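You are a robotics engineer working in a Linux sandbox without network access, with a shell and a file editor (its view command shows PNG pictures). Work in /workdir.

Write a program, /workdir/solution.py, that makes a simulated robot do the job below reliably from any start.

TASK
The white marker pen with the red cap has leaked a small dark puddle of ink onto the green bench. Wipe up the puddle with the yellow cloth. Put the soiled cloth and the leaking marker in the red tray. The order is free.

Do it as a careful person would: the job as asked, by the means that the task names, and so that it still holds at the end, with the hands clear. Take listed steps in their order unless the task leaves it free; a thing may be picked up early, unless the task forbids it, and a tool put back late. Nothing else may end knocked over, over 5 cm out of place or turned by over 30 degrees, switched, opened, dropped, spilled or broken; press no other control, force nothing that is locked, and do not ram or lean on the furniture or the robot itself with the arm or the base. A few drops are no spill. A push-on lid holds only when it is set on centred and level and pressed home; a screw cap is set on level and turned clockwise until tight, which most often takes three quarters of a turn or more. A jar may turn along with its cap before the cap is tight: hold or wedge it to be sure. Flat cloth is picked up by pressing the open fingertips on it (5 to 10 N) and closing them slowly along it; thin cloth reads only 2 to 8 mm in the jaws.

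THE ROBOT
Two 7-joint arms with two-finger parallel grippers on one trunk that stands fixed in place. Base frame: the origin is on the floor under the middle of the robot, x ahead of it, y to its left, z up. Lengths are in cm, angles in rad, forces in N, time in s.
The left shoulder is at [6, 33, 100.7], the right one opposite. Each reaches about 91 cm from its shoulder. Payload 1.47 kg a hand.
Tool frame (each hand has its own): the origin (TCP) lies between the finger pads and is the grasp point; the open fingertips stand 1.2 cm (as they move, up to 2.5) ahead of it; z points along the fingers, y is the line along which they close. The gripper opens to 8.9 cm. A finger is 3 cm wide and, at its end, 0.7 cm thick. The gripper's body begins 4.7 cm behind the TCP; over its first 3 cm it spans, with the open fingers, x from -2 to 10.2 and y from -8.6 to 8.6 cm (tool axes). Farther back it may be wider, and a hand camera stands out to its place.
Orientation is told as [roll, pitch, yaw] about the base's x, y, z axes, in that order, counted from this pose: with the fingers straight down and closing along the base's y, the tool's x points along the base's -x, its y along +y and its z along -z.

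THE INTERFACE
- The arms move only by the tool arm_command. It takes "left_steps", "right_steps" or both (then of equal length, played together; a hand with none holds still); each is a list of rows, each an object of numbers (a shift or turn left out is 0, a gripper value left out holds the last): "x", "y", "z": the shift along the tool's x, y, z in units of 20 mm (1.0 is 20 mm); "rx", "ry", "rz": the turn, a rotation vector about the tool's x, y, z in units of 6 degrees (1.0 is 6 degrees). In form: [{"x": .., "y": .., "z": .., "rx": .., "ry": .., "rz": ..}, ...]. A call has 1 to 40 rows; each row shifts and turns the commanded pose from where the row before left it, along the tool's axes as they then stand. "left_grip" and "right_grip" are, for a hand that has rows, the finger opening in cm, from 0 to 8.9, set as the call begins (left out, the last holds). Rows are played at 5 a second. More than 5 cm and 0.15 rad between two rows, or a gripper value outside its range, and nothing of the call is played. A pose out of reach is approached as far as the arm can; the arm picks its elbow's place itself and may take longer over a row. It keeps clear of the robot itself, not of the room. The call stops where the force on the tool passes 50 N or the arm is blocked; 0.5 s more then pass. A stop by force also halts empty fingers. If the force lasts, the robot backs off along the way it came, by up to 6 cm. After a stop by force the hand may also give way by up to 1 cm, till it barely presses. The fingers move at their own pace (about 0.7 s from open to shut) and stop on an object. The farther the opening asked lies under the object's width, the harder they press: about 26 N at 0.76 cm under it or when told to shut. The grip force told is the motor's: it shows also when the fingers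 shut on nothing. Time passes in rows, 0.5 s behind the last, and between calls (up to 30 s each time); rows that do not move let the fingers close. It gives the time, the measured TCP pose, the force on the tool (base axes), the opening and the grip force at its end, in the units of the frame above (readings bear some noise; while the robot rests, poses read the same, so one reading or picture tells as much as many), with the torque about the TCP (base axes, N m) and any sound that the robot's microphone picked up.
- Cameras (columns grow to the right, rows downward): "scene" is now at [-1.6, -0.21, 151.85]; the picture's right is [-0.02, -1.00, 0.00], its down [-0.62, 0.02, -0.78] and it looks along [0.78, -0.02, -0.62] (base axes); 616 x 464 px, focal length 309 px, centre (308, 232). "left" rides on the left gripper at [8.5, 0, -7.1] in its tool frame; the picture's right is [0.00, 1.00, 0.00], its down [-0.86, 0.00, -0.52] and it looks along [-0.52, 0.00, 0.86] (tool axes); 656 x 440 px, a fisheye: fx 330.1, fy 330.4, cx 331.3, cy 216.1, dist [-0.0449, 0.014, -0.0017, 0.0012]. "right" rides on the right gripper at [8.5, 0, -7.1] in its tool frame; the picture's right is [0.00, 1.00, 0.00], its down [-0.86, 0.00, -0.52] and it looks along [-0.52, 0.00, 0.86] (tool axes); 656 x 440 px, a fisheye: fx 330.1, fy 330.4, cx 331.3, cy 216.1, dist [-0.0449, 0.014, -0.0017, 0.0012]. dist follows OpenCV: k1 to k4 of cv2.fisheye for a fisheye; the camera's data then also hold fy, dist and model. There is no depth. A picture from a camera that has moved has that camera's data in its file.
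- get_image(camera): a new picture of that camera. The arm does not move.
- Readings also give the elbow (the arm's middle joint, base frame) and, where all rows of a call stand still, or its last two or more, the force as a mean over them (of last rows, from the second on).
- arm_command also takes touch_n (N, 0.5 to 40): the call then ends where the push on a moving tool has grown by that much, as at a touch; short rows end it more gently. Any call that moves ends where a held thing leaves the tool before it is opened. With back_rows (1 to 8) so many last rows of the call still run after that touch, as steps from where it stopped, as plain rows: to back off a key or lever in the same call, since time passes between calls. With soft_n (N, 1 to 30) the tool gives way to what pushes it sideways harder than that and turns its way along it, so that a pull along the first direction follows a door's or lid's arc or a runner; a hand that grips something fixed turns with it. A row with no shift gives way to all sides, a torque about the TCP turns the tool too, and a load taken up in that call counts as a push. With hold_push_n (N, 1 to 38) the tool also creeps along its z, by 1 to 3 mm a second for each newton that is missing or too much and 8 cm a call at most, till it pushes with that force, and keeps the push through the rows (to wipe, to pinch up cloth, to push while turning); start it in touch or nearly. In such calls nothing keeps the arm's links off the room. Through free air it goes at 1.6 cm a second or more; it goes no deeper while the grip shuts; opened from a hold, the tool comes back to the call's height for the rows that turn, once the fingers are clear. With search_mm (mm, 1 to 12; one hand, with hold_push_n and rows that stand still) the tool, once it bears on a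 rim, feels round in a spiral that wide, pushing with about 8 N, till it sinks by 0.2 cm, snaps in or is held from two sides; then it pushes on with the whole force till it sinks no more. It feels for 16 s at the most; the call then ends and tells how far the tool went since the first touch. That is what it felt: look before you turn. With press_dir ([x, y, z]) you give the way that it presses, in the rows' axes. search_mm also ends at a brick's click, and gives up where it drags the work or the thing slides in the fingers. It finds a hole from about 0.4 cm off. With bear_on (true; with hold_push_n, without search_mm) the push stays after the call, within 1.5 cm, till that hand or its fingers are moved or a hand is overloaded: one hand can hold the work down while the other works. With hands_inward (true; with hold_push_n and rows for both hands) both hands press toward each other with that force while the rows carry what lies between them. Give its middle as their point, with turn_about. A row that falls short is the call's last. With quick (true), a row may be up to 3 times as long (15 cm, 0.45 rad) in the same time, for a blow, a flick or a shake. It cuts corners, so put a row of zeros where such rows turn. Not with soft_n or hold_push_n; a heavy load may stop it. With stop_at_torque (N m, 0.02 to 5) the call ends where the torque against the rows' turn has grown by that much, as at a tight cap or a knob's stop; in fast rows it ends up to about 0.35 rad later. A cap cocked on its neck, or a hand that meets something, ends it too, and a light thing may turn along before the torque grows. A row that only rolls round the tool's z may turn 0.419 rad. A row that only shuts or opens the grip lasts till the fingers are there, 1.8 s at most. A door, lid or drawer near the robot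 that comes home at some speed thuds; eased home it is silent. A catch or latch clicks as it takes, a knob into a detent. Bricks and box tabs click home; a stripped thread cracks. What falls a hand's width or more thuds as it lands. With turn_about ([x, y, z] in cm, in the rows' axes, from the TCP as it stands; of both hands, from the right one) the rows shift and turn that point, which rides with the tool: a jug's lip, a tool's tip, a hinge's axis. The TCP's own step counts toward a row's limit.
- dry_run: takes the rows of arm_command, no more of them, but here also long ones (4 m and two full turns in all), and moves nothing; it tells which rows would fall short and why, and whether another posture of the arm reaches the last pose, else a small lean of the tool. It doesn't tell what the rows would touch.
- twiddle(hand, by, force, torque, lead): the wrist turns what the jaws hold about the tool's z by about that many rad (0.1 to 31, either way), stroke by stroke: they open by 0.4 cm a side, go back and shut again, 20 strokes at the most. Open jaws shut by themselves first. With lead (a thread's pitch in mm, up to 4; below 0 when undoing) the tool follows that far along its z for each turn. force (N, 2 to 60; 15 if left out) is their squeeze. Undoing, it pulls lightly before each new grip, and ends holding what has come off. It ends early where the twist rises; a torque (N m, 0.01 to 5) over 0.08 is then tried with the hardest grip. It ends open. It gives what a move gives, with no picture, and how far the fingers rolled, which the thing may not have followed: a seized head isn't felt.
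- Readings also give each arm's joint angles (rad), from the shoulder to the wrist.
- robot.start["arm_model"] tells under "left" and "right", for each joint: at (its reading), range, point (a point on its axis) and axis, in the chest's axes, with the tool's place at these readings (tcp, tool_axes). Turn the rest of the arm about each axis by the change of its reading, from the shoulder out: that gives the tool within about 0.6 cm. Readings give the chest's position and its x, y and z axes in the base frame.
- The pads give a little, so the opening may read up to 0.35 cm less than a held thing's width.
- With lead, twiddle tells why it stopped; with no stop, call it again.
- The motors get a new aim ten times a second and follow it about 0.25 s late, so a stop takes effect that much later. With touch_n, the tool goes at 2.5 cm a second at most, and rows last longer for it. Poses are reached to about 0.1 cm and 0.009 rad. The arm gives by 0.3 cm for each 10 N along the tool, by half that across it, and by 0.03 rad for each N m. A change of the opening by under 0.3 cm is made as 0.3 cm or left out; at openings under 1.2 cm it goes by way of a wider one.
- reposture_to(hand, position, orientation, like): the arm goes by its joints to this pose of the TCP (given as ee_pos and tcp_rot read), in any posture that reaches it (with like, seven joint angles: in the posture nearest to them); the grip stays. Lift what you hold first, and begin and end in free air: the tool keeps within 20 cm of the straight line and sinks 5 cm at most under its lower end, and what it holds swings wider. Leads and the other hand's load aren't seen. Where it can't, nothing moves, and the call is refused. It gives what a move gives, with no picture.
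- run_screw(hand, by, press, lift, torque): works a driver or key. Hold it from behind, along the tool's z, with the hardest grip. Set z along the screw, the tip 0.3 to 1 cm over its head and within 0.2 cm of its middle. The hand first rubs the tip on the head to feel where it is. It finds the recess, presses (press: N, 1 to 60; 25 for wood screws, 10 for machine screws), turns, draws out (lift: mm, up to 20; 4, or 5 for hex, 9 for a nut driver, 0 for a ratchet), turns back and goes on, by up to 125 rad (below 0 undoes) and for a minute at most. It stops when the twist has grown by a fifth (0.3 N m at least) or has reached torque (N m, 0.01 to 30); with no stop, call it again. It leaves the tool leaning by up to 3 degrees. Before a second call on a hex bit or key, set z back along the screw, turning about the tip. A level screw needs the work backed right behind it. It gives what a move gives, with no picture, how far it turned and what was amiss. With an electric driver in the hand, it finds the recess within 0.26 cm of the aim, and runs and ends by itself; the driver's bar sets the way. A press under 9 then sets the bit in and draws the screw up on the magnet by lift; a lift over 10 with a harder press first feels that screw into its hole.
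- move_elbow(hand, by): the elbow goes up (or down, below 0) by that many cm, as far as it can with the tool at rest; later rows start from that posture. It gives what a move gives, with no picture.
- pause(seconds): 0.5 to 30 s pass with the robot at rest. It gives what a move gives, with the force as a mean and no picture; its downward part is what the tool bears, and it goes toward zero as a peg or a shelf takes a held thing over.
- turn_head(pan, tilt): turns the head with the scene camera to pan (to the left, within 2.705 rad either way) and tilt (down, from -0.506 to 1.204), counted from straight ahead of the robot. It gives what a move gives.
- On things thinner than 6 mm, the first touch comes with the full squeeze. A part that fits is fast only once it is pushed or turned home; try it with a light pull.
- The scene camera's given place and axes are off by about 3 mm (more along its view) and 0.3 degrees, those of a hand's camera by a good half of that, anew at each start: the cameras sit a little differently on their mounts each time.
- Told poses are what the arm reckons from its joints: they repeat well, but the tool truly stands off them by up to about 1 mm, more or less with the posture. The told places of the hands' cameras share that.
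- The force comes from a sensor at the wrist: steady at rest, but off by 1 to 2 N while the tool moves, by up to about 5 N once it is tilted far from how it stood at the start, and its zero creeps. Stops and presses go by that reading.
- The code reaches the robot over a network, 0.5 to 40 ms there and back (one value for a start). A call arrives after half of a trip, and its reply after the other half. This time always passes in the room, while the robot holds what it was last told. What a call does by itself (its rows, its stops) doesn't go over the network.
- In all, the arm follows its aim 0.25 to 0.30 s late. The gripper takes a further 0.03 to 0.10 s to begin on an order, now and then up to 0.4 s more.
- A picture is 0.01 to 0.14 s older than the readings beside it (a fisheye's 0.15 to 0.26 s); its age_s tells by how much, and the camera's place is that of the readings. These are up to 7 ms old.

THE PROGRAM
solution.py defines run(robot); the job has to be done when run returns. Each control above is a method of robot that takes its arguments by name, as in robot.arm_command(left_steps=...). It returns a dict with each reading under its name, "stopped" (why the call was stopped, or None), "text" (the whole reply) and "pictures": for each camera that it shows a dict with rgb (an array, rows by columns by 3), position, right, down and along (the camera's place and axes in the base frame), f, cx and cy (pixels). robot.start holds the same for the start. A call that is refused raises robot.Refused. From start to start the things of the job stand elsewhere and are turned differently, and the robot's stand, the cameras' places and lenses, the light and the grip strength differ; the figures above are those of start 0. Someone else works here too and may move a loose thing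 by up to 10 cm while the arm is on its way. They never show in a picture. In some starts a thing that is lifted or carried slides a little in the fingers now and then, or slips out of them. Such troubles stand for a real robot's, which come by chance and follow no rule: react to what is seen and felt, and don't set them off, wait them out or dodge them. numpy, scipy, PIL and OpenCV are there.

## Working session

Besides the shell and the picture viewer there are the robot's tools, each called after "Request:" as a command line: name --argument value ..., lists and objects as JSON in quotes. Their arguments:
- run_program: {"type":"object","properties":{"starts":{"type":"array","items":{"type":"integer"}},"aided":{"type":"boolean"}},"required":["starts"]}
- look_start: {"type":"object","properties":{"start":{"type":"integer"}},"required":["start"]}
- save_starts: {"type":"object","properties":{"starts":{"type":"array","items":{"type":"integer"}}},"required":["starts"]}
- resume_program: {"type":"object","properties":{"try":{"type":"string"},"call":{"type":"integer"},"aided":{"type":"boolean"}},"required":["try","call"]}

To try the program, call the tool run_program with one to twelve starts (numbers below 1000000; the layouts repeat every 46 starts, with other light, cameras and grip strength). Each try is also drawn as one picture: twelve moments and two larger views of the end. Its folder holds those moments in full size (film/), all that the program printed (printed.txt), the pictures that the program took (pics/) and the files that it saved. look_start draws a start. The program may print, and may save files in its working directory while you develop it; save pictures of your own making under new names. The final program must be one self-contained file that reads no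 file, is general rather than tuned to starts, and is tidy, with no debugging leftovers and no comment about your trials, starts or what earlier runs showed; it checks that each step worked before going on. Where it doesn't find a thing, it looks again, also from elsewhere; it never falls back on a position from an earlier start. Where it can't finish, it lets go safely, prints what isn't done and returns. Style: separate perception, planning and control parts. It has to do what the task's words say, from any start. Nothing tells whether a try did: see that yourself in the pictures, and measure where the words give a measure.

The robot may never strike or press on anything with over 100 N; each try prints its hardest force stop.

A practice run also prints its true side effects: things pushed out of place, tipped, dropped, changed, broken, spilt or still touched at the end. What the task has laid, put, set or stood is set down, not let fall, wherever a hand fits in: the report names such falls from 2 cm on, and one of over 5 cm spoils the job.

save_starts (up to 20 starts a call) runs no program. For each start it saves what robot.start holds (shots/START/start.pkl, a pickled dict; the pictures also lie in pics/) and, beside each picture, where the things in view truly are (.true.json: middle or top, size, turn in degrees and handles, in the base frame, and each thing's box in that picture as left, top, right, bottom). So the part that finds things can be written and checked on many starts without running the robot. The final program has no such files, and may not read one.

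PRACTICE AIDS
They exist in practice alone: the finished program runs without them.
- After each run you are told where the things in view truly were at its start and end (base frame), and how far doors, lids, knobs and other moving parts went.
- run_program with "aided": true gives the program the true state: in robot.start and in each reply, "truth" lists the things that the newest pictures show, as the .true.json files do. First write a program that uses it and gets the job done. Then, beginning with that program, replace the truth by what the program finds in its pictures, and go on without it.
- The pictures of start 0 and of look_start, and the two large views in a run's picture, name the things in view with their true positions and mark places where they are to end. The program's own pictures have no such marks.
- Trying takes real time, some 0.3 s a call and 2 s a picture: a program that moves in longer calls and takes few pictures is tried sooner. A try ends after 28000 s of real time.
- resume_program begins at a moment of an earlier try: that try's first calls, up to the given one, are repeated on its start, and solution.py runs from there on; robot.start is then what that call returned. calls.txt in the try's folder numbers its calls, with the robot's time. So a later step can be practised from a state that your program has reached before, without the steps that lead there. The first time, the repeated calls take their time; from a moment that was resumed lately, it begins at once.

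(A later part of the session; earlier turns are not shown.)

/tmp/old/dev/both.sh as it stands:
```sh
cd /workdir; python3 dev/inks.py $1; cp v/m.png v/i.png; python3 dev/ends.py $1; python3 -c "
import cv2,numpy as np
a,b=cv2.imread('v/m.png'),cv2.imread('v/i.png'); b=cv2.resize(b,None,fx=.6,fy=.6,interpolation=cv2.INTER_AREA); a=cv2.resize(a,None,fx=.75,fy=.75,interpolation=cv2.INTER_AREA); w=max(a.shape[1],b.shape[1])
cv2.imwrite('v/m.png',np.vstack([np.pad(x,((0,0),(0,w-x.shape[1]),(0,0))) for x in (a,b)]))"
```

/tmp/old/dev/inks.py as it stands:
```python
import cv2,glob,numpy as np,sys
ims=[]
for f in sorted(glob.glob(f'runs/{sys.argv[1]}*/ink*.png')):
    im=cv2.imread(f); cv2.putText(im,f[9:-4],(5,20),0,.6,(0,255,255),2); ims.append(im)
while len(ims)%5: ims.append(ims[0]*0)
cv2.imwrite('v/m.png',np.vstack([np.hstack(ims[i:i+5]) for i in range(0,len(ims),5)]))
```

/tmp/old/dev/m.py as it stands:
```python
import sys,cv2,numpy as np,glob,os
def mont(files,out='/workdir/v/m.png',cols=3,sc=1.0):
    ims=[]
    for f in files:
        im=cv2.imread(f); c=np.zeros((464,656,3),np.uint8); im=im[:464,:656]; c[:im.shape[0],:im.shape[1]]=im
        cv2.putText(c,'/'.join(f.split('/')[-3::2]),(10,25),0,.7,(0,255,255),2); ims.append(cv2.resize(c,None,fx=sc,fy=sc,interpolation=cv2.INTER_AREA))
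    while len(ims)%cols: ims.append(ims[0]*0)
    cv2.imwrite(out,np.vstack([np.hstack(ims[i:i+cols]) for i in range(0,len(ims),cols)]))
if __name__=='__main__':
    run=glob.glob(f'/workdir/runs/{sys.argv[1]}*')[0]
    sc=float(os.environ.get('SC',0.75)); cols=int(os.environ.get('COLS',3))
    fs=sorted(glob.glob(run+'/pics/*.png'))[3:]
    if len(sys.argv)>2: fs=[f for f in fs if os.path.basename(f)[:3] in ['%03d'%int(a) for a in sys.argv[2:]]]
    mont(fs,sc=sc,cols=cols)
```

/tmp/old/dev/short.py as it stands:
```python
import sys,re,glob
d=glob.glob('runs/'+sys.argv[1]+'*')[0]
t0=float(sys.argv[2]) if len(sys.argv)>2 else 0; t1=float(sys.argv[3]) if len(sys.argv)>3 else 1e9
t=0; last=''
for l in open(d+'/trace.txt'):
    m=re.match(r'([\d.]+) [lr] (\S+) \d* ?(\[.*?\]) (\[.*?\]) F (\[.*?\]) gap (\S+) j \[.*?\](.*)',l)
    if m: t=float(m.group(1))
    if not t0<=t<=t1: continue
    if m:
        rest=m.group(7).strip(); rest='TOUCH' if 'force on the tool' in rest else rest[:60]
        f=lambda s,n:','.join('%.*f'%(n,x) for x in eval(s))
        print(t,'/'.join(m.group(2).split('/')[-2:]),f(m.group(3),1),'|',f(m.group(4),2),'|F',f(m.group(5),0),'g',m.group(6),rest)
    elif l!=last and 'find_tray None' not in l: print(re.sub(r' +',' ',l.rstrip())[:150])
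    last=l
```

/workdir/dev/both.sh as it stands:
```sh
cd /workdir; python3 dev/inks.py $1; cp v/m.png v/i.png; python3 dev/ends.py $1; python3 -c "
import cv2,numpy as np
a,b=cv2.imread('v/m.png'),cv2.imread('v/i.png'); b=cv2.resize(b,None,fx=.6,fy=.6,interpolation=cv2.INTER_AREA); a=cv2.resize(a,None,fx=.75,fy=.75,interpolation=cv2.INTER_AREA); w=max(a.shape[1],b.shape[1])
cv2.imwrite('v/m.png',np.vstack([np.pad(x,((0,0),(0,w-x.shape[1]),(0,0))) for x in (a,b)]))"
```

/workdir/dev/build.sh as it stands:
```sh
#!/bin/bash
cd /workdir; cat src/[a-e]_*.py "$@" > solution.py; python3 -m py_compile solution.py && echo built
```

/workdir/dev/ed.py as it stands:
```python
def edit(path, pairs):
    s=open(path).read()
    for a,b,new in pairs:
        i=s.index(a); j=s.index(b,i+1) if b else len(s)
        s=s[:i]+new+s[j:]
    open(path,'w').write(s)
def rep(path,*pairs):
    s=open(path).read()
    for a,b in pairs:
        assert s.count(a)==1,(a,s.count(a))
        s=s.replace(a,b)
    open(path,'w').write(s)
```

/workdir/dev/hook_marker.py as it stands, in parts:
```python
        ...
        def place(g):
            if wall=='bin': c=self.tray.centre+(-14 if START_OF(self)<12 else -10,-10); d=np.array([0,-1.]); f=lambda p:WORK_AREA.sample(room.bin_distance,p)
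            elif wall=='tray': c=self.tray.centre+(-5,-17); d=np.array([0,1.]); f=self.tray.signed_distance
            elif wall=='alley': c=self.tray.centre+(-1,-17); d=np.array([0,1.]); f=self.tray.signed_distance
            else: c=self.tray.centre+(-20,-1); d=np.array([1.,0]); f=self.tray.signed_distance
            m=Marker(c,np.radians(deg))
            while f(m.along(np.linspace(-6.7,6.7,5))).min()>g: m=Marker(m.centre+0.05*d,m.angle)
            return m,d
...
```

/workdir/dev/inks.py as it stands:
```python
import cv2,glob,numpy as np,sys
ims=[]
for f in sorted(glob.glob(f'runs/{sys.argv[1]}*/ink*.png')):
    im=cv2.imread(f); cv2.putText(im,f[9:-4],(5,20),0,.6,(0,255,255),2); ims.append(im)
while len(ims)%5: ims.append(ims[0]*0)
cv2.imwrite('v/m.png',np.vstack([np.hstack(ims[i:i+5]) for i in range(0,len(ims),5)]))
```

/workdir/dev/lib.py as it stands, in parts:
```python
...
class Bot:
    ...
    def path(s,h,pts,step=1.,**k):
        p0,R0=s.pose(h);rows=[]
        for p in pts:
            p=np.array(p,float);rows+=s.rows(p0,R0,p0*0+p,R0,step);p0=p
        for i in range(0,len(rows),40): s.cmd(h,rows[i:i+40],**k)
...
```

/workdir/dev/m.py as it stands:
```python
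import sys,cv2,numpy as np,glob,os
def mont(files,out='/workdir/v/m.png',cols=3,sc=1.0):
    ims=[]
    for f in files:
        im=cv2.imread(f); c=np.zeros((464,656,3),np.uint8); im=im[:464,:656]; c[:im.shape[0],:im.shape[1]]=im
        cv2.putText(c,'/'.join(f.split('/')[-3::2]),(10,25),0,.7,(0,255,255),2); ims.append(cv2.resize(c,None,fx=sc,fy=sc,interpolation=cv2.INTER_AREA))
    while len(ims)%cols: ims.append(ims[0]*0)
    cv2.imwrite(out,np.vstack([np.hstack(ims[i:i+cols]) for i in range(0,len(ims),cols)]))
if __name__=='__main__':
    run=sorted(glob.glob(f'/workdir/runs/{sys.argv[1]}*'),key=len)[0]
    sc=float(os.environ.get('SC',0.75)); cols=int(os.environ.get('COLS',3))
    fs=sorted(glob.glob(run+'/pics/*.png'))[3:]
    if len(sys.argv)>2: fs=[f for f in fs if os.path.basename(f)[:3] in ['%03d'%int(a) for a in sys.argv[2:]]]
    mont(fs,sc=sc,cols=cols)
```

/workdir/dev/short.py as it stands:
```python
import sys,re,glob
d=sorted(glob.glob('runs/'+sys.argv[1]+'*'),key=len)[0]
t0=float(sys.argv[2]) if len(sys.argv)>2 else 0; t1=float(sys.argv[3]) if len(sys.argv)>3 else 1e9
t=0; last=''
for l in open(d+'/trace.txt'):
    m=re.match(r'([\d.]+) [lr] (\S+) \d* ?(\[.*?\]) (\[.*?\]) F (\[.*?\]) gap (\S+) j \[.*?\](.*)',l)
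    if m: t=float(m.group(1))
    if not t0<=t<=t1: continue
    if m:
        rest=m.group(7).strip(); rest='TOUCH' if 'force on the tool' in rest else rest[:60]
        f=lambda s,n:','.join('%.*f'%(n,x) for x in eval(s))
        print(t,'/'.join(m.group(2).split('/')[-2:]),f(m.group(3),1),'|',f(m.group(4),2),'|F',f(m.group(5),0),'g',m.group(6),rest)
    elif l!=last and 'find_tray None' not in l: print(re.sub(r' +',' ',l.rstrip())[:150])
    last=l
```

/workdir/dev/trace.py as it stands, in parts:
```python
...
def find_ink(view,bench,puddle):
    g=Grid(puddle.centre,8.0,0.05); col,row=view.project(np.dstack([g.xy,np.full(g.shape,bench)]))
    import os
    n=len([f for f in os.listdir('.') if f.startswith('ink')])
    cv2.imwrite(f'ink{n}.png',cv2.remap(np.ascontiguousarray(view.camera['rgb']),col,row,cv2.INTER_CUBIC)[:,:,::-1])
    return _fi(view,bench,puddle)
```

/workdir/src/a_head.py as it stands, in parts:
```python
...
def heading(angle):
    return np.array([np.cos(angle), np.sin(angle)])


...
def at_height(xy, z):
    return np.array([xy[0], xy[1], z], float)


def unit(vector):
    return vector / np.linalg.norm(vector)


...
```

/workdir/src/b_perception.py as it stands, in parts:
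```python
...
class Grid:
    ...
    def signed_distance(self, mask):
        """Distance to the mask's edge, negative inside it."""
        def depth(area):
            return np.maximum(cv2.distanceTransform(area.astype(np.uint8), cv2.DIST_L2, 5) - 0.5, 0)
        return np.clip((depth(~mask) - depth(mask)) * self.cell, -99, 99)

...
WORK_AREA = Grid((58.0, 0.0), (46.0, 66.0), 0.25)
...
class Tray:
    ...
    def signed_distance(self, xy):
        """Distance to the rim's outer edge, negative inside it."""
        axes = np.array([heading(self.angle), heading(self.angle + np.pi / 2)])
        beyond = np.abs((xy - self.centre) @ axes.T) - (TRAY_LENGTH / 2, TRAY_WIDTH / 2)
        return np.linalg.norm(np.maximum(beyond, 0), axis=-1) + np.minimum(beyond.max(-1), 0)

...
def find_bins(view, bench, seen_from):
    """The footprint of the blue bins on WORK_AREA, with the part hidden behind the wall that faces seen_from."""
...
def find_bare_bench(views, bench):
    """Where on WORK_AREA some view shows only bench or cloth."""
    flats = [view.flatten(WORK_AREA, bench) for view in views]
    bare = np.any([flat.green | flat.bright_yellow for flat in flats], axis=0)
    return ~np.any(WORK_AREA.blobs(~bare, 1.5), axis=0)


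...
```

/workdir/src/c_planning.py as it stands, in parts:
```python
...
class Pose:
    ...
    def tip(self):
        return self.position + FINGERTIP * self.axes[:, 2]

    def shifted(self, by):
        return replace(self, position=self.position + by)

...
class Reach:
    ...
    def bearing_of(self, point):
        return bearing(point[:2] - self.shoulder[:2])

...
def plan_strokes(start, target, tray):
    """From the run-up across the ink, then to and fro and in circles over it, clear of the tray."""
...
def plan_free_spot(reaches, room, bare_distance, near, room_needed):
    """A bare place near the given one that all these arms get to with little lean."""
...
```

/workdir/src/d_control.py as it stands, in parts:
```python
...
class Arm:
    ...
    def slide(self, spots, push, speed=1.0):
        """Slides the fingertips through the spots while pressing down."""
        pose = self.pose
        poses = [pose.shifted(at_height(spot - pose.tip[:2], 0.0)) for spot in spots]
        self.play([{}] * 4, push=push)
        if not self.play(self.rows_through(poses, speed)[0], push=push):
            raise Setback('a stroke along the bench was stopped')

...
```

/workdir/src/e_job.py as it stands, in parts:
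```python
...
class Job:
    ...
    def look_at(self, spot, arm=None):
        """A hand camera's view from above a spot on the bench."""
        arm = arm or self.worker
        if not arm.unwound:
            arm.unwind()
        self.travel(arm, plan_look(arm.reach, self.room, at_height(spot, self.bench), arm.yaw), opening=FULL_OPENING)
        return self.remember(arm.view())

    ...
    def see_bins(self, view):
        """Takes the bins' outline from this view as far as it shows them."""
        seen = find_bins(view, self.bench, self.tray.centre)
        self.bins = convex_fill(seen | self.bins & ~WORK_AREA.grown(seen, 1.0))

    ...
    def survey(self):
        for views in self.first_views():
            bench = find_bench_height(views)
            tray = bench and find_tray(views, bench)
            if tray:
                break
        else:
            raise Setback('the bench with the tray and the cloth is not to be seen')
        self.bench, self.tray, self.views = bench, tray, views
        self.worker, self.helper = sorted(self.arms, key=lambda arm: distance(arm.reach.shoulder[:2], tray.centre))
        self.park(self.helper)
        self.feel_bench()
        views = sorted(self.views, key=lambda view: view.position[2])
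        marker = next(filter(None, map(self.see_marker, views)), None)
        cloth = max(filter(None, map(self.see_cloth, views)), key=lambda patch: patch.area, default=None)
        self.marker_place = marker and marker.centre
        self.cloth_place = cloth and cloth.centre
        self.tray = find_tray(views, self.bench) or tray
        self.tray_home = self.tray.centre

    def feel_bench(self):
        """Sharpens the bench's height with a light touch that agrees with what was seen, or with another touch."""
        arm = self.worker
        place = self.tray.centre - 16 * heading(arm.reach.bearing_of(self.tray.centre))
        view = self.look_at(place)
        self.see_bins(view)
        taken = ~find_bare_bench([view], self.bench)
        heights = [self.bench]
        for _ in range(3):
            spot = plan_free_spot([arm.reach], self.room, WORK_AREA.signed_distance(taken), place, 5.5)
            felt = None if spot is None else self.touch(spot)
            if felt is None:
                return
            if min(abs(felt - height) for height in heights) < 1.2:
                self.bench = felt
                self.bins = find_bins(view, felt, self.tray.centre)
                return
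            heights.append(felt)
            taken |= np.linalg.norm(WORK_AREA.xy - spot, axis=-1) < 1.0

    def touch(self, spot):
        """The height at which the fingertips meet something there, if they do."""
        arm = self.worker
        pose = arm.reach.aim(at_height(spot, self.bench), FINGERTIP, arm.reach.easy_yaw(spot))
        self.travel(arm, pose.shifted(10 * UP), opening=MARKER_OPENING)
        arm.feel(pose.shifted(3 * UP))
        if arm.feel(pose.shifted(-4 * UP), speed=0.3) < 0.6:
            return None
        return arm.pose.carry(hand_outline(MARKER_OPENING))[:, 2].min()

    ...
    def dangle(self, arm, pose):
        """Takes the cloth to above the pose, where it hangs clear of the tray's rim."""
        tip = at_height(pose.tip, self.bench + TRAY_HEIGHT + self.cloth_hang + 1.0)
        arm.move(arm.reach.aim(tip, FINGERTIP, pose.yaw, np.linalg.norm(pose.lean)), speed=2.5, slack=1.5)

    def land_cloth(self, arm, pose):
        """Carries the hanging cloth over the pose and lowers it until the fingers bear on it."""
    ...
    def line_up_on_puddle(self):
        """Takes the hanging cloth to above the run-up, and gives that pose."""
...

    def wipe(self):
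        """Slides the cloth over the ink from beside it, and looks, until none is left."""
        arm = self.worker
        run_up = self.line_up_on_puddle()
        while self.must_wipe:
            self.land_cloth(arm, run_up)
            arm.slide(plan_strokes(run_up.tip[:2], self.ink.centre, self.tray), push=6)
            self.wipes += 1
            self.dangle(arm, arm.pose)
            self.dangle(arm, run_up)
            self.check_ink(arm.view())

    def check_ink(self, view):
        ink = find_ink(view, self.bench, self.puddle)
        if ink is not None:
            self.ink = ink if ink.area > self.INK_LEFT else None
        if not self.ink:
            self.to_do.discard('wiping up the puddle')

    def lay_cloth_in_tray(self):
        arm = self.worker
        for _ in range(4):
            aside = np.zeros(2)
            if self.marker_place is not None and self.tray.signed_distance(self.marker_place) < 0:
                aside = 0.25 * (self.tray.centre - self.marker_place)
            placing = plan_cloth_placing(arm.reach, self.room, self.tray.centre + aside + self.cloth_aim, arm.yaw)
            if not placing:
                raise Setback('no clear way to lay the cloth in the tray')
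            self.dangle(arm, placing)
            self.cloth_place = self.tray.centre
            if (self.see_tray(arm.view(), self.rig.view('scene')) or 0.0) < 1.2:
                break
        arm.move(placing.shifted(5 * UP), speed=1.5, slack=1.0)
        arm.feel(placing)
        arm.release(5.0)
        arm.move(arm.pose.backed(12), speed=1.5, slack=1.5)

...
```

```bash
cd /workdir; bash dev/both.sh 043; for s in 1389 1390; do echo == $s; python3 dev/short.py 043_start$s 30 150 | grep -v "find_tray\|travel/move" | cut -c1-130; done
```

```text
== 1389
30.9 come_down/feel 52.1,-31.8,79.4 | 0.00,-0.00,-0.35 |F 0,0,0 g 2.97 
32.9 come_down/feel 52.0,-31.8,78.5 | 0.00,-0.00,-0.35 |F 0,0,1 g 2.97 TOUCH
34.0 come_down/feel 52.0,-31.8,78.5 | 0.00,-0.00,-0.35 |F -0,0,1 g 2.97 TOUCH
35.4 close_on_marker/set_opening 52.0,-31.8,78.5 | 0.00,-0.00,-0.35 |F 0,-1,1 g 1.65 
 > find_marker_shift -0.5
 > plan_dragging None
 > plan_drawing_out [ 52.03 -31.79 78.84] yaw -20 lean [ 0. -0.]
36.2 lift_marker/feel 52.0,-31.8,78.7 | 0.00,-0.00,-0.35 |F 0,0,-0 g 1.65 
40.0 lift_marker/feel 52.0,-31.8,86.5 | 0.00,-0.00,-0.35 |F -0,0,-0 g 1.65 
 > plan_marker_placing [ 70.56 -19.59 79.4 ] yaw 0 lean [ 0. -16.]
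 > plan_low_route [array([ 52. , -31.8, 86.6]), array([ 70.5, -17.5, 86.5])]
43.0 lay_marker_in_tray/move 70.5,-17.4,86.4 | -0.28,0.00,0.00 |F 0,0,-2 g 1.65 
 > find_marker_shift 0.0
47.3 lay_marker_in_tray/feel 70.5,-19.7,79.3 | -0.28,-0.00,0.00 |F 0,0,-1 g 1.65 
48.5 release/set_opening 70.6,-19.7,79.3 | -0.28,-0.00,0.00 |F 0,0,-1 g 2.97 
49.4 lay_marker_in_tray/release 70.5,-19.7,79.3 | -0.28,-0.00,0.00 |F 0,0,-1 g 2.97 
51.3 lay_marker_in_tray/move 70.5,-16.9,89.0 | -0.28,-0.00,0.00 |F 0,0,-1 g 2.97 
 > find_marker [ 68.91 -20.46] 179.4
 > find_puddle [53.75 -8.15] area 11.688
 > find_puddle [53.71 -8.2 ] area 11.188
 > find_cloth [56.45 19.79] area 318.250
 > plan_pinch [56.17 19.71 78.64] yaw 16 lean [7. 2.]
 > find_cloth [56.61 19.73] area 320.500
65.4 pick_up_cloth/move 55.6,19.6,83.1 | -0.00,-0.12,0.29 |F -0,-0,-1 g 6.01 
68.4 pick_up_cloth/feel 56.1,19.7,78.3 | -0.00,-0.12,0.28 |F 0,0,1 g 6.01 TOUCH
69.4 pick_up_cloth/feel 56.2,19.7,78.3 | -0.00,-0.12,0.28 |F 0,0,1 g 6.01 TOUCH
70.8 fetch_cloth/pick_up_cloth 56.1,19.7,78.3 | -0.00,-0.12,0.28 |F -0,-1,6 g 6.05 
72.1 pick_up_cloth/set_opening 56.2,19.8,78.5 | 0.00,-0.13,0.29 |F -0,-1,8 g 4.93 
73.3 pick_up_cloth/set_opening 56.3,19.7,78.7 | 0.00,-0.13,0.28 |F 0,-2,8 g 4.05 
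74.6 pick_up_cloth/set_opening 56.3,19.6,78.8 | 0.00,-0.13,0.28 |F 0,-2,7 g 2.93 
75.8 pick_up_cloth/set_opening 56.3,19.7,78.8 | 0.00,-0.13,0.28 |F -0,-3,8 g 2.05 
77.1 pick_up_cloth/set_opening 56.3,19.8,78.8 | 0.01,-0.13,0.28 |F 1,0,6 g 0.84 
81.2 pick_up_cloth/set_opening 56.3,19.8,78.7 | 0.00,-0.13,0.28 |F 1,-0,7 g 0.29 
84.1 dangle/move 56.2,19.4,96.7 | 0.11,-0.17,0.27 |F 0,0,0 g 0.29 
 > plan_run_up [ 52.32 -21.01 78.48] yaw -6 lean [0. 0.]
88.6 dangle/move 52.4,-21.1,97.4 | 0.00,-0.00,-0.10 |F 0,-0,-0 g 0.29 
91.1 land_cloth/move 52.4,-21.0,86.0 | 0.00,-0.00,-0.11 |F 0,-0,0 g 0.29 
95.1 land_cloth/feel 52.5,-21.0,79.0 | 0.00,0.00,-0.10 |F 0,-0,2 g 0.29 TOUCH
96.2 land_cloth/feel 52.4,-21.0,79.0 | 0.00,0.00,-0.10 |F 1,0,2 g 0.29 
97.3 land_cloth/feel 52.4,-21.0,79.0 | 0.00,0.00,-0.10 |F 0,0,3 g 0.29 TOUCH
98.5 land_cloth/feel 52.4,-21.0,79.0 | 0.00,0.00,-0.10 |F 1,-0,3 g 0.29 
99.8 wipe/slide 52.5,-21.0,78.9 | 0.00,-0.00,-0.10 |F 0,-1,6 g 0.29 
108.4 wipe/slide 55.1,-6.9,78.7 | -0.01,0.01,-0.11 |F -1,-4,6 g 0.29 
117.0 wipe/slide 54.3,-8.1,78.7 | 0.01,0.00,-0.10 |F 1,3,5 g 0.29 
118.3 wipe/slide 53.3,-11.7,78.7 | 0.01,0.00,-0.10 |F 1,4,6 g 0.29 
120.5 dangle/move 53.4,-11.9,97.2 | -0.01,0.00,-0.10 |F 0,0,0 g 0.29 
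121.8 dangle/move 52.3,-21.0,97.5 | -0.00,-0.00,-0.10 |F 0,0,0 g 0.29 
 > find_ink None
123.6 land_cloth/move 52.4,-20.9,86.0 | -0.00,-0.00,-0.10 |F -0,0,0 g 0.29 
127.4 land_cloth/feel 52.4,-20.9,79.4 | 0.01,0.00,-0.10 |F -0,0,1 g 0.29 TOUCH
128.6 land_cloth/feel 52.3,-20.9,79.4 | 0.01,0.00,-0.10 |F 0,0,1 g 0.29 
129.8 land_cloth/feel 52.4,-21.0,79.0 | 0.01,-0.00,-0.10 |F 0,0,2 g 0.29 TOUCH
130.9 land_cloth/feel 52.3,-20.9,79.0 | 0.00,-0.01,-0.10 |F 1,0,3 g 0.29 
132.0 land_cloth/feel 52.4,-20.9,79.0 | 0.00,0.00,-0.10 |F 1,0,3 g 0.29 TOUCH
133.2 land_cloth/feel 52.4,-20.9,79.0 | 0.00,0.00,-0.10 |F 1,0,3 g 0.29 
134.5 wipe/slide 52.4,-20.9,78.9 | 0.00,0.00,-0.10 |F 1,1,5 g 0.29 
143.1 wipe/slide 55.1,-7.1,78.7 | -0.01,0.01,-0.11 |F -1,-4,5 g 0.29 
== 1390
30.1 touch/feel 62.9,0.0,78.5 | 0.00,0.00,0.02 |F -0,-0,1 g 2.96 TOUCH
 > find_marker [ 59.05 -23.09] 103.1
 > find_cloth [68.95 15.55] area 159.562
 > find_cloth [66.26 19.6 ] area 326.750
 > find_cloth [66.44 19.45] area 334.312
 > find_cloth [66.33 20.01] area 302.188
 > find_marker [ 58.83 -22.93] 103.3
 > find_marker [ 58.83 -22.93] 103.3
 > plan_marker_grasp [ 58.43 -23.02 78.92] yaw -77 lean [12. 3.] stroke None
 > find_marker [ 59.05 -22.96] 103.3
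42.3 come_down/move 57.0,-23.4,86.7 | 0.21,-0.00,-1.34 |F -0,0,-0 g 3.03 
45.7 come_down/feel 58.4,-23.0,79.9 | 0.21,-0.00,-1.34 |F -0,0,-0 g 3.03 
47.7 come_down/feel 58.7,-22.9,78.9 | 0.21,-0.00,-1.34 |F -0,0,0 g 3.03 TOUCH
48.8 come_down/feel 58.7,-22.9,78.9 | 0.21,-0.00,-1.34 |F -0,0,0 g 3.03 TOUCH
50.0 close_on_marker/set_opening 58.6,-22.9,78.9 | 0.21,0.01,-1.34 |F -0,-0,0 g 1.66 
 > find_marker_shift 0.25
 > plan_dragging [ 56.55 -22.8 78.9 ] yaw -77 lean [-0. 0.]
51.2 drag_marker_clear/feel 58.6,-22.9,79.4 | 0.21,0.01,-1.34 |F -0,0,-0 g 1.66 
53.0 drag_marker_clear/feel 56.5,-22.8,79.5 | -0.00,0.00,-1.34 |F -0,0,-0 g 1.66 
54.0 drag_marker_clear/feel 56.6,-22.8,78.9 | 0.01,0.01,-1.33 |F -0,0,-0 g 1.66 
55.2 release/set_opening 56.5,-22.8,78.9 | 0.01,0.01,-1.33 |F 0,0,-0 g 2.96 
56.2 drag_marker_clear/release 56.6,-22.8,78.9 | 0.01,0.01,-1.33 |F 0,0,-0 g 2.96 
 > find_marker [ 56.47 -22.86] 103.3
 > plan_marker_grasp [ 56.47 -22.86 78.52] yaw -77 lean [0. 0.] stroke None
 > find_marker [ 56.61 -22.98] 103.7
64.4 come_down/move 56.5,-22.8,86.4 | -0.01,0.00,-1.34 |F -0,0,-0 g 2.96 
67.8 come_down/feel 56.6,-22.8,79.5 | 0.00,-0.00,-1.34 |F 0,0,-0 g 2.96 
69.9 come_down/feel 56.5,-22.8,78.5 | 0.00,-0.00,-1.34 |F -1,0,0 g 2.96 TOUCH
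71.0 come_down/feel 56.6,-22.8,78.5 | 0.00,-0.00,-1.34 |F -0,-0,0 g 2.96 TOUCH
72.2 close_on_marker/set_opening 56.5,-22.8,78.5 | 0.00,-0.00,-1.34 |F -1,-0,1 g 1.63 
 > find_marker_shift 0.5
 > plan_dragging None
 > plan_drawing_out [ 56.55 -22.83 78.84] yaw -77 lean [ 0. -0.]
73.2 lift_marker/feel 56.5,-22.8,78.8 | 0.00,-0.00,-1.34 |F -0,-0,-1 g 1.63 
77.0 lift_marker/feel 56.6,-22.9,86.3 | 0.00,-0.00,-1.34 |F -0,0,-0 g 1.63 
 > plan_marker_placing [ 71.81 -14.2 79.06] yaw -89 lean [ 0. -0.]
 > plan_low_route [array([ 56.6, -22.8, 86.6]), array([ 71.8, -14.2, 86.6])]
79.4 lay_marker_in_tray/move 71.8,-14.2,86.6 | 0.00,0.00,-1.55 |F -0,0,-1 g 1.63 
 > find_marker_shift 0.25
84.0 lay_marker_in_tray/feel 71.8,-14.2,79.3 | 0.00,0.00,-1.55 |F -1,-0,2 g 1.63 
85.2 release/set_opening 71.7,-14.2,79.1 | 0.00,0.00,-1.55 |F -0,0,-0 g 2.96 
86.2 lay_marker_in_tray/release 71.7,-14.2,79.1 | 0.00,0.00,-1.55 |F -0,0,-0 g 2.96 
88.0 lay_marker_in_tray/move 71.8,-14.2,89.0 | 0.00,0.00,-1.55 |F -0,0,-1 g 2.96 
 > find_marker [ 71.68 -16.12] 91.5
 > find_puddle [63.92 -8.07] area 11.812
 > find_puddle [63.92 -8.07] area 11.812
 > plan_tray_push ['[ 60.6 -14.06 81.52] yaw 1 lean [0. 0.]', '[ 67.4 -13.94 81.52] yaw 1 lean [0. 0.]']
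101.0 push_tray_from/feel 60.6,-14.1,81.5 | 0.00,0.00,0.02 |F -0,0,-0 g 8.88 
104.4 push_tray_from/feel 67.5,-14.0,81.5 | 0.00,0.00,0.02 |F -1,-0,-0 g 8.88 
105.6 push_tray_from/move 64.7,-14.0,81.5 | 0.00,0.00,0.02 |F 0,-0,-0 g 8.88 
 > find_cloth [66.47 19.87] area 322.312
 > plan_pinch [65.71 19.21 78.91] yaw -139 lean [18. 16.]
 > find_cloth [66.77 20.04] area 325.875
125.6 pick_up_cloth/move 64.3,18.1,83.0 | 0.00,0.42,-2.42 |F -0,0,-0 g 5.99 
128.5 pick_up_cloth/feel 65.5,19.1,78.7 | 0.00,0.42,-2.43 |F 0,0,0 g 5.99 TOUCH
129.6 pick_up_cloth/feel 65.5,19.1,78.7 | 0.00,0.42,-2.43 |F 0,0,1 g 5.99 TOUCH
131.0 fetch_cloth/pick_up_cloth 65.6,19.1,78.7 | -0.00,0.43,-2.42 |F -1,-1,7 g 6.07 
132.4 pick_up_cloth/set_opening 65.4,19.3,78.8 | -0.01,0.43,-2.42 |F -3,-0,7 g 5.03 
133.8 pick_up_cloth/set_opening 65.4,19.4,79.0 | -0.01,0.42,-2.42 |F -2,1,8 g 3.92 
135.0 pick_up_cloth/set_opening 65.4,19.4,79.0 | -0.01,0.43,-2.42 |F -2,1,8 g 3.0 
136.2 pick_up_cloth/set_opening 65.3,19.5,79.0 | -0.01,0.43,-2.43 |F -4,2,7 g 2.07 
137.6 pick_up_cloth/set_opening 65.3,19.5,79.0 | -0.01,0.43,-2.42 |F -2,3,6 g 0.85 
143.4 pick_up_cloth/set_opening 65.3,19.5,79.0 | -0.01,0.43,-2.42 |F -4,2,8 g 0.22 
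145.6 dangle/move 65.4,19.2,96.5 | 0.01,0.45,-2.42 |F 0,-0,-1 g 0.22 
 > plan_run_up [ 62.56 -21. 78.52] yaw -186 lean [0. 0.]
```

View /workdir/v/m.png

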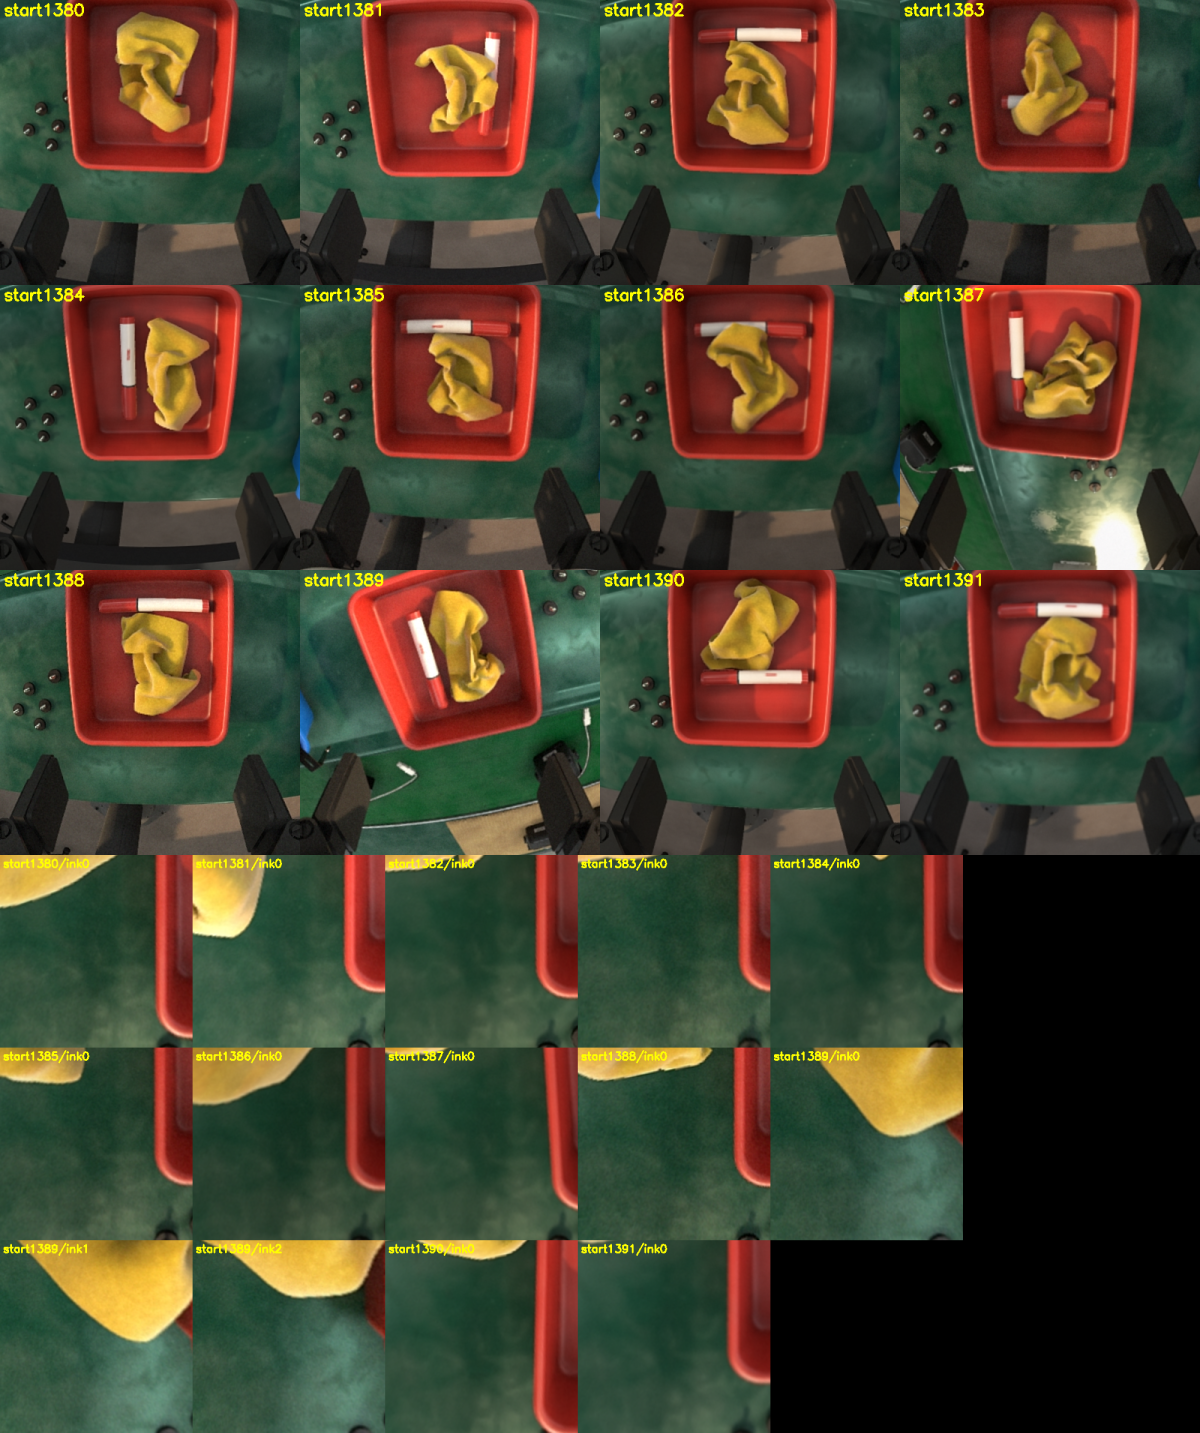

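```bash
cd /workdir; python3 dev/short.py 043_start1390 0 31 | cut -c1-130; grep -h "find_bench_height" runs/04[0-3]*/trace.txt | sort | uniq -c; SC=0.9 COLS=2 python3 dev/m.py 043_start1390 0 5
```

```text
 > find_bench_height 76.0
 > find_tray [ 79.95 -17. ] 0.0
5.0 travel/move 26.0,61.0,108.8 | -0.00,0.00,1.45 |F 0,-0,0 g 8.88 
6.0 unwind/move 41.6,-20.3,108.8 | 0.00,-0.00,0.00 |F -0,0,-0 g 8.88 
8.0 r reposture_to [50.06, -25.11, 108.66] [0.004, 0.0, -0.319] [0.298, -0.106, -0.115, 1.815, -0.01, 1.431, -2.635] None
10.0 travel/move 64.2,-20.3,100.0 | -0.01,0.00,-0.32 |F -0,0,-0 g 8.88 
 > plan_free_spot [ 64.5 -16.5]
11.1 travel/move 64.5,-16.5,97.0 | 0.00,-0.00,-0.23 |F -0,0,0 g 2.96 
12.3 travel/move 64.5,-16.5,88.5 | 0.00,0.00,-0.23 |F -0,0,0 g 2.96 
15.1 touch/feel 64.5,-16.5,84.0 | 0.00,0.00,-0.22 |F -0,0,1 g 2.96 TOUCH
16.1 touch/feel 64.5,-16.5,84.0 | 0.00,0.00,-0.22 |F -0,0,0 g 2.96 TOUCH
17.1 touch/feel 64.5,-16.5,84.0 | 0.00,0.00,-0.22 |F -1,0,1 g 2.96 TOUCH
18.2 touch/feel 64.5,-16.4,84.0 | 0.00,0.00,-0.22 |F 0,0,0 g 2.96 TOUCH
 > plan_free_spot [63. 0.]
19.6 travel/move 64.5,-16.5,97.0 | -0.01,0.00,-0.22 |F -0,0,-1 g 2.96 
21.2 travel/move 63.0,-0.0,97.1 | 0.00,-0.01,0.02 |F -0,0,0 g 2.96 
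22.5 travel/move 63.0,-0.0,88.4 | 0.00,0.00,0.02 |F 0,0,-0 g 2.96 
25.9 touch/feel 63.0,0.0,81.4 | 0.00,0.00,0.02 |F 0,-0,-0 g 2.96 
29.0 touch/feel 62.9,0.0,78.5 | 0.00,0.00,0.02 |F -0,-0,1 g 2.96 TOUCH
30.1 touch/feel 62.9,0.0,78.5 | 0.00,0.00,0.02 |F -0,-0,1 g 2.96 TOUCH
 > find_marker [ 59.05 -23.09] 103.1
 > find_cloth [68.95 15.55] area 159.562
 > find_cloth [66.26 19.6 ] area 326.750
 > find_cloth [66.44 19.45] area 334.312
 > find_cloth [66.33 20.01] area 302.188
 > find_tray [ 79.97 -17.09] 0.0
      9    > find_bench_height 74.5
      2    > find_bench_height 75.25
      5    > find_bench_height 75.5
      8    > find_bench_height 75.75
     12    > find_bench_height 76.0
     10    > find_bench_height 76.25
      5    > find_bench_height 76.5
      2    > find_bench_height 76.75
      1    > find_bench_height 77.0
      1    > find_bench_height 77.25Traceback (most recent call last):
  File "/workdir/dev/m.py", line 14, in <module>
    mont(fs,sc=sc,cols=cols)
    ~~~~^^^^^^^^^^^^^^^^^^^^
  File "/workdir/dev/m.py", line 8, in mont
    cv2.imwrite(out,np.vstack([np.hstack(ims[i:i+cols]) for i in range(0,len(ims),cols)]))
                    ~~~~~~~~~^^^^^^^^^^^^^^^^^^^^^^^^^^^^^^^^^^^^^^^^^^^^^^^^^^^^^^^^^^^^
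    return _nx.concatenate(arrs, 0, dtype=dtype, casting=casting)
           ~~~~~~~~~~~~~~~^^^^^^^^^^^^^^^^^^^^^^^^^^^^^^^^^^^^^^^
ValueError: need at least one array to concatenate
```

View /workdir/v/m.png

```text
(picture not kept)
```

```bash
cd /workdir; python3 dev/short.py 043_start1390 0 210 | grep "find_tray\|push" | uniq | cut -c1-130; ls runs/043_start1390/pics/*.png | head -8; cat dev/m.py; cat runs/043_start1390/printed.txt
```

```text
 > find_tray [ 79.95 -17. ] 0.0
 > find_tray [ 79.97 -17.09] 0.0
 > find_tray [ 74.8 -13.81] 1.0
 > plan_tray_push ['[ 60.6 -14.06 81.52] yaw 1 lean [0. 0.]', '[ 67.4 -13.94 81.52] yaw 1 lean [0. 0.]']
101.0 push_tray_from/feel 60.6,-14.1,81.5 | 0.00,0.00,0.02 |F -0,0,-0 g 8.88 
104.4 push_tray_from/feel 67.5,-14.0,81.5 | 0.00,0.00,0.02 |F -1,-0,-0 g 8.88 
105.6 push_tray_from/move 64.7,-14.0,81.5 | 0.00,0.00,0.02 |F 0,-0,-0 g 8.88 
 > find_tray [ 80.25 -13.51] 1.0
runs/043_start1390/pics/000_left.png
runs/043_start1390/pics/000_right.png
runs/043_start1390/pics/000_scene.png
runs/043_start1390/pics/006_right.png
runs/043_start1390/pics/026_right.png
runs/043_start1390/pics/030_right.png
runs/043_start1390/pics/037_right.png
runs/043_start1390/pics/047_right.png
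import sys,cv2,numpy as np,glob,os
def mont(files,out='/workdir/v/m.png',cols=3,sc=1.0):
    ims=[]
    for f in files:
        im=cv2.imread(f); c=np.zeros((464,656,3),np.uint8); im=im[:464,:656]; c[:im.shape[0],:im.shape[1]]=im
        cv2.putText(c,'/'.join(f.split('/')[-3::2]),(10,25),0,.7,(0,255,255),2); ims.append(cv2.resize(c,None,fx=sc,fy=sc,interpolation=cv2.INTER_AREA))
    while len(ims)%cols: ims.append(ims[0]*0)
    cv2.imwrite(out,np.vstack([np.hstack(ims[i:i+cols]) for i in range(0,len(ims),cols)]))
if __name__=='__main__':
    run=sorted(glob.glob(f'/workdir/runs/{sys.argv[1]}*'),key=len)[0]
    sc=float(os.environ.get('SC',0.75)); cols=int(os.environ.get('COLS',3))
    fs=sorted(glob.glob(run+'/pics/*.png'))[3:]
    if len(sys.argv)>2: fs=[f for f in fs if os.path.basename(f)[:3] in ['%03d'%int(a) for a in sys.argv[2:]]]
    mont(fs,sc=sc,cols=cols)
done
```

View /workdir/runs/043_start1390/film.png

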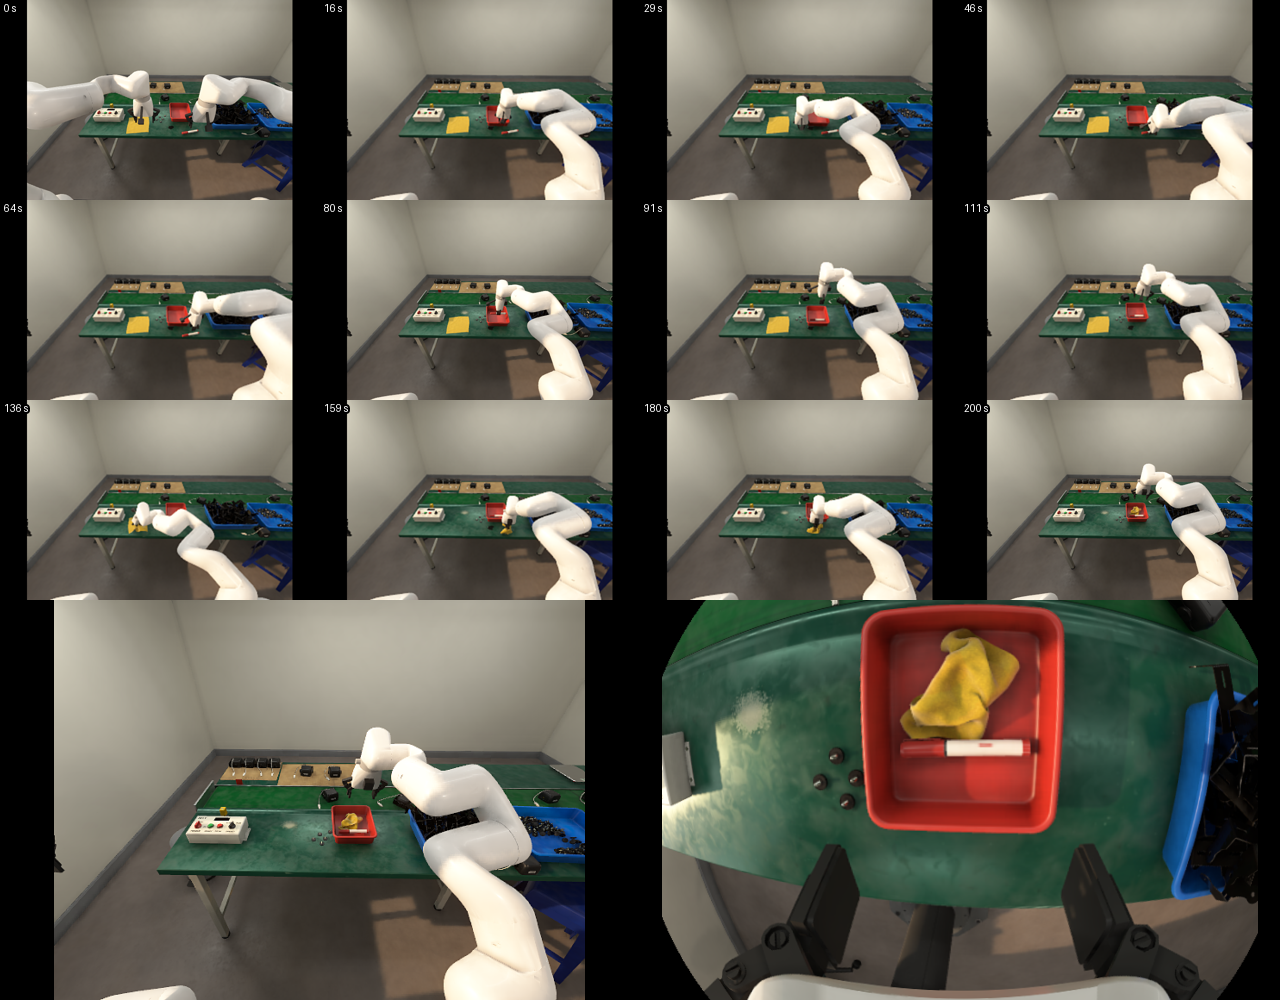

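```bash
cd /workdir; python3 - <<'E'
import sys; sys.path.insert(0,'dev')
from ed import *
p='src/e_job.py'
rep(p,("""        self.feel_bench()
        views = sorted(self.views, key=lambda view: view.position[2])
""","""        before_tray = tray.centre - 16 * heading(self.worker.reach.bearing_of(tray.centre))
        self.see_bins(self.look_at(before_tray))
        views = sorted(self.views, key=lambda view: view.position[2])
        self.feel_bench(before_tray)
"""))
edit(p,[("    def feel_bench(self):","    def touch(self, spot):",'''    def feel_bench(self, place):
        """Sharpens the bench's height with a light touch that agrees with what was seen, or with another touch."""
        heights, touched = [self.bench], np.zeros(WORK_AREA.shape, bool)
        for _ in range(3):
            view = self.views[-1]
            bare_distance = WORK_AREA.signed_distance(touched | ~find_bare_bench([view], self.bench))
            spot = plan_free_spot([self.worker.reach], self.room, bare_distance, place, 5.5)
            felt = None if spot is None else self.touch(spot)
            if felt is None:
                return
            if min(abs(felt - height) for height in heights) < 1.2:
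                self.bench = felt
                self.bins = find_bins(view, felt, self.tray.centre)
                return
            heights.append(felt)
            touched |= np.linalg.norm(WORK_AREA.xy - spot, axis=-1) < 1.0
            self.look_at(place)

'''),
("    def wipe(self):","    def lay_cloth_in_tray(self):",'''    def wipe(self):
        """Slides the cloth over the ink from beside it, and looks, until none is left."""
        arm = self.worker
        run_up = self.line_up_on_puddle()
        away = at_height(unit(run_up.tip[:2] - self.puddle.centre), 0.0)
        while self.must_wipe:
            self.land_cloth(arm, run_up)
            arm.slide(plan_strokes(run_up.tip[:2], self.ink.centre, self.tray), push=6)
            self.wipes += 1
            self.dangle(arm, arm.pose)
            for by in (0.0, 4.0):
                self.dangle(arm, run_up.shifted(by * away))
                if self.check_ink(arm.view()):
                    break

    def check_ink(self, view):
        """Takes note of the ink that is left; tells whether the view shows the puddle's place."""
        ink = find_ink(view, self.bench, self.puddle)
        if ink is None:
            return False
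        self.ink = ink if ink.area > self.INK_LEFT else None
        if not self.ink:
            self.to_do.discard('wiping up the puddle')
        return True

''')])
E
dev/build.sh dev/trace.py
```

```text
built
```

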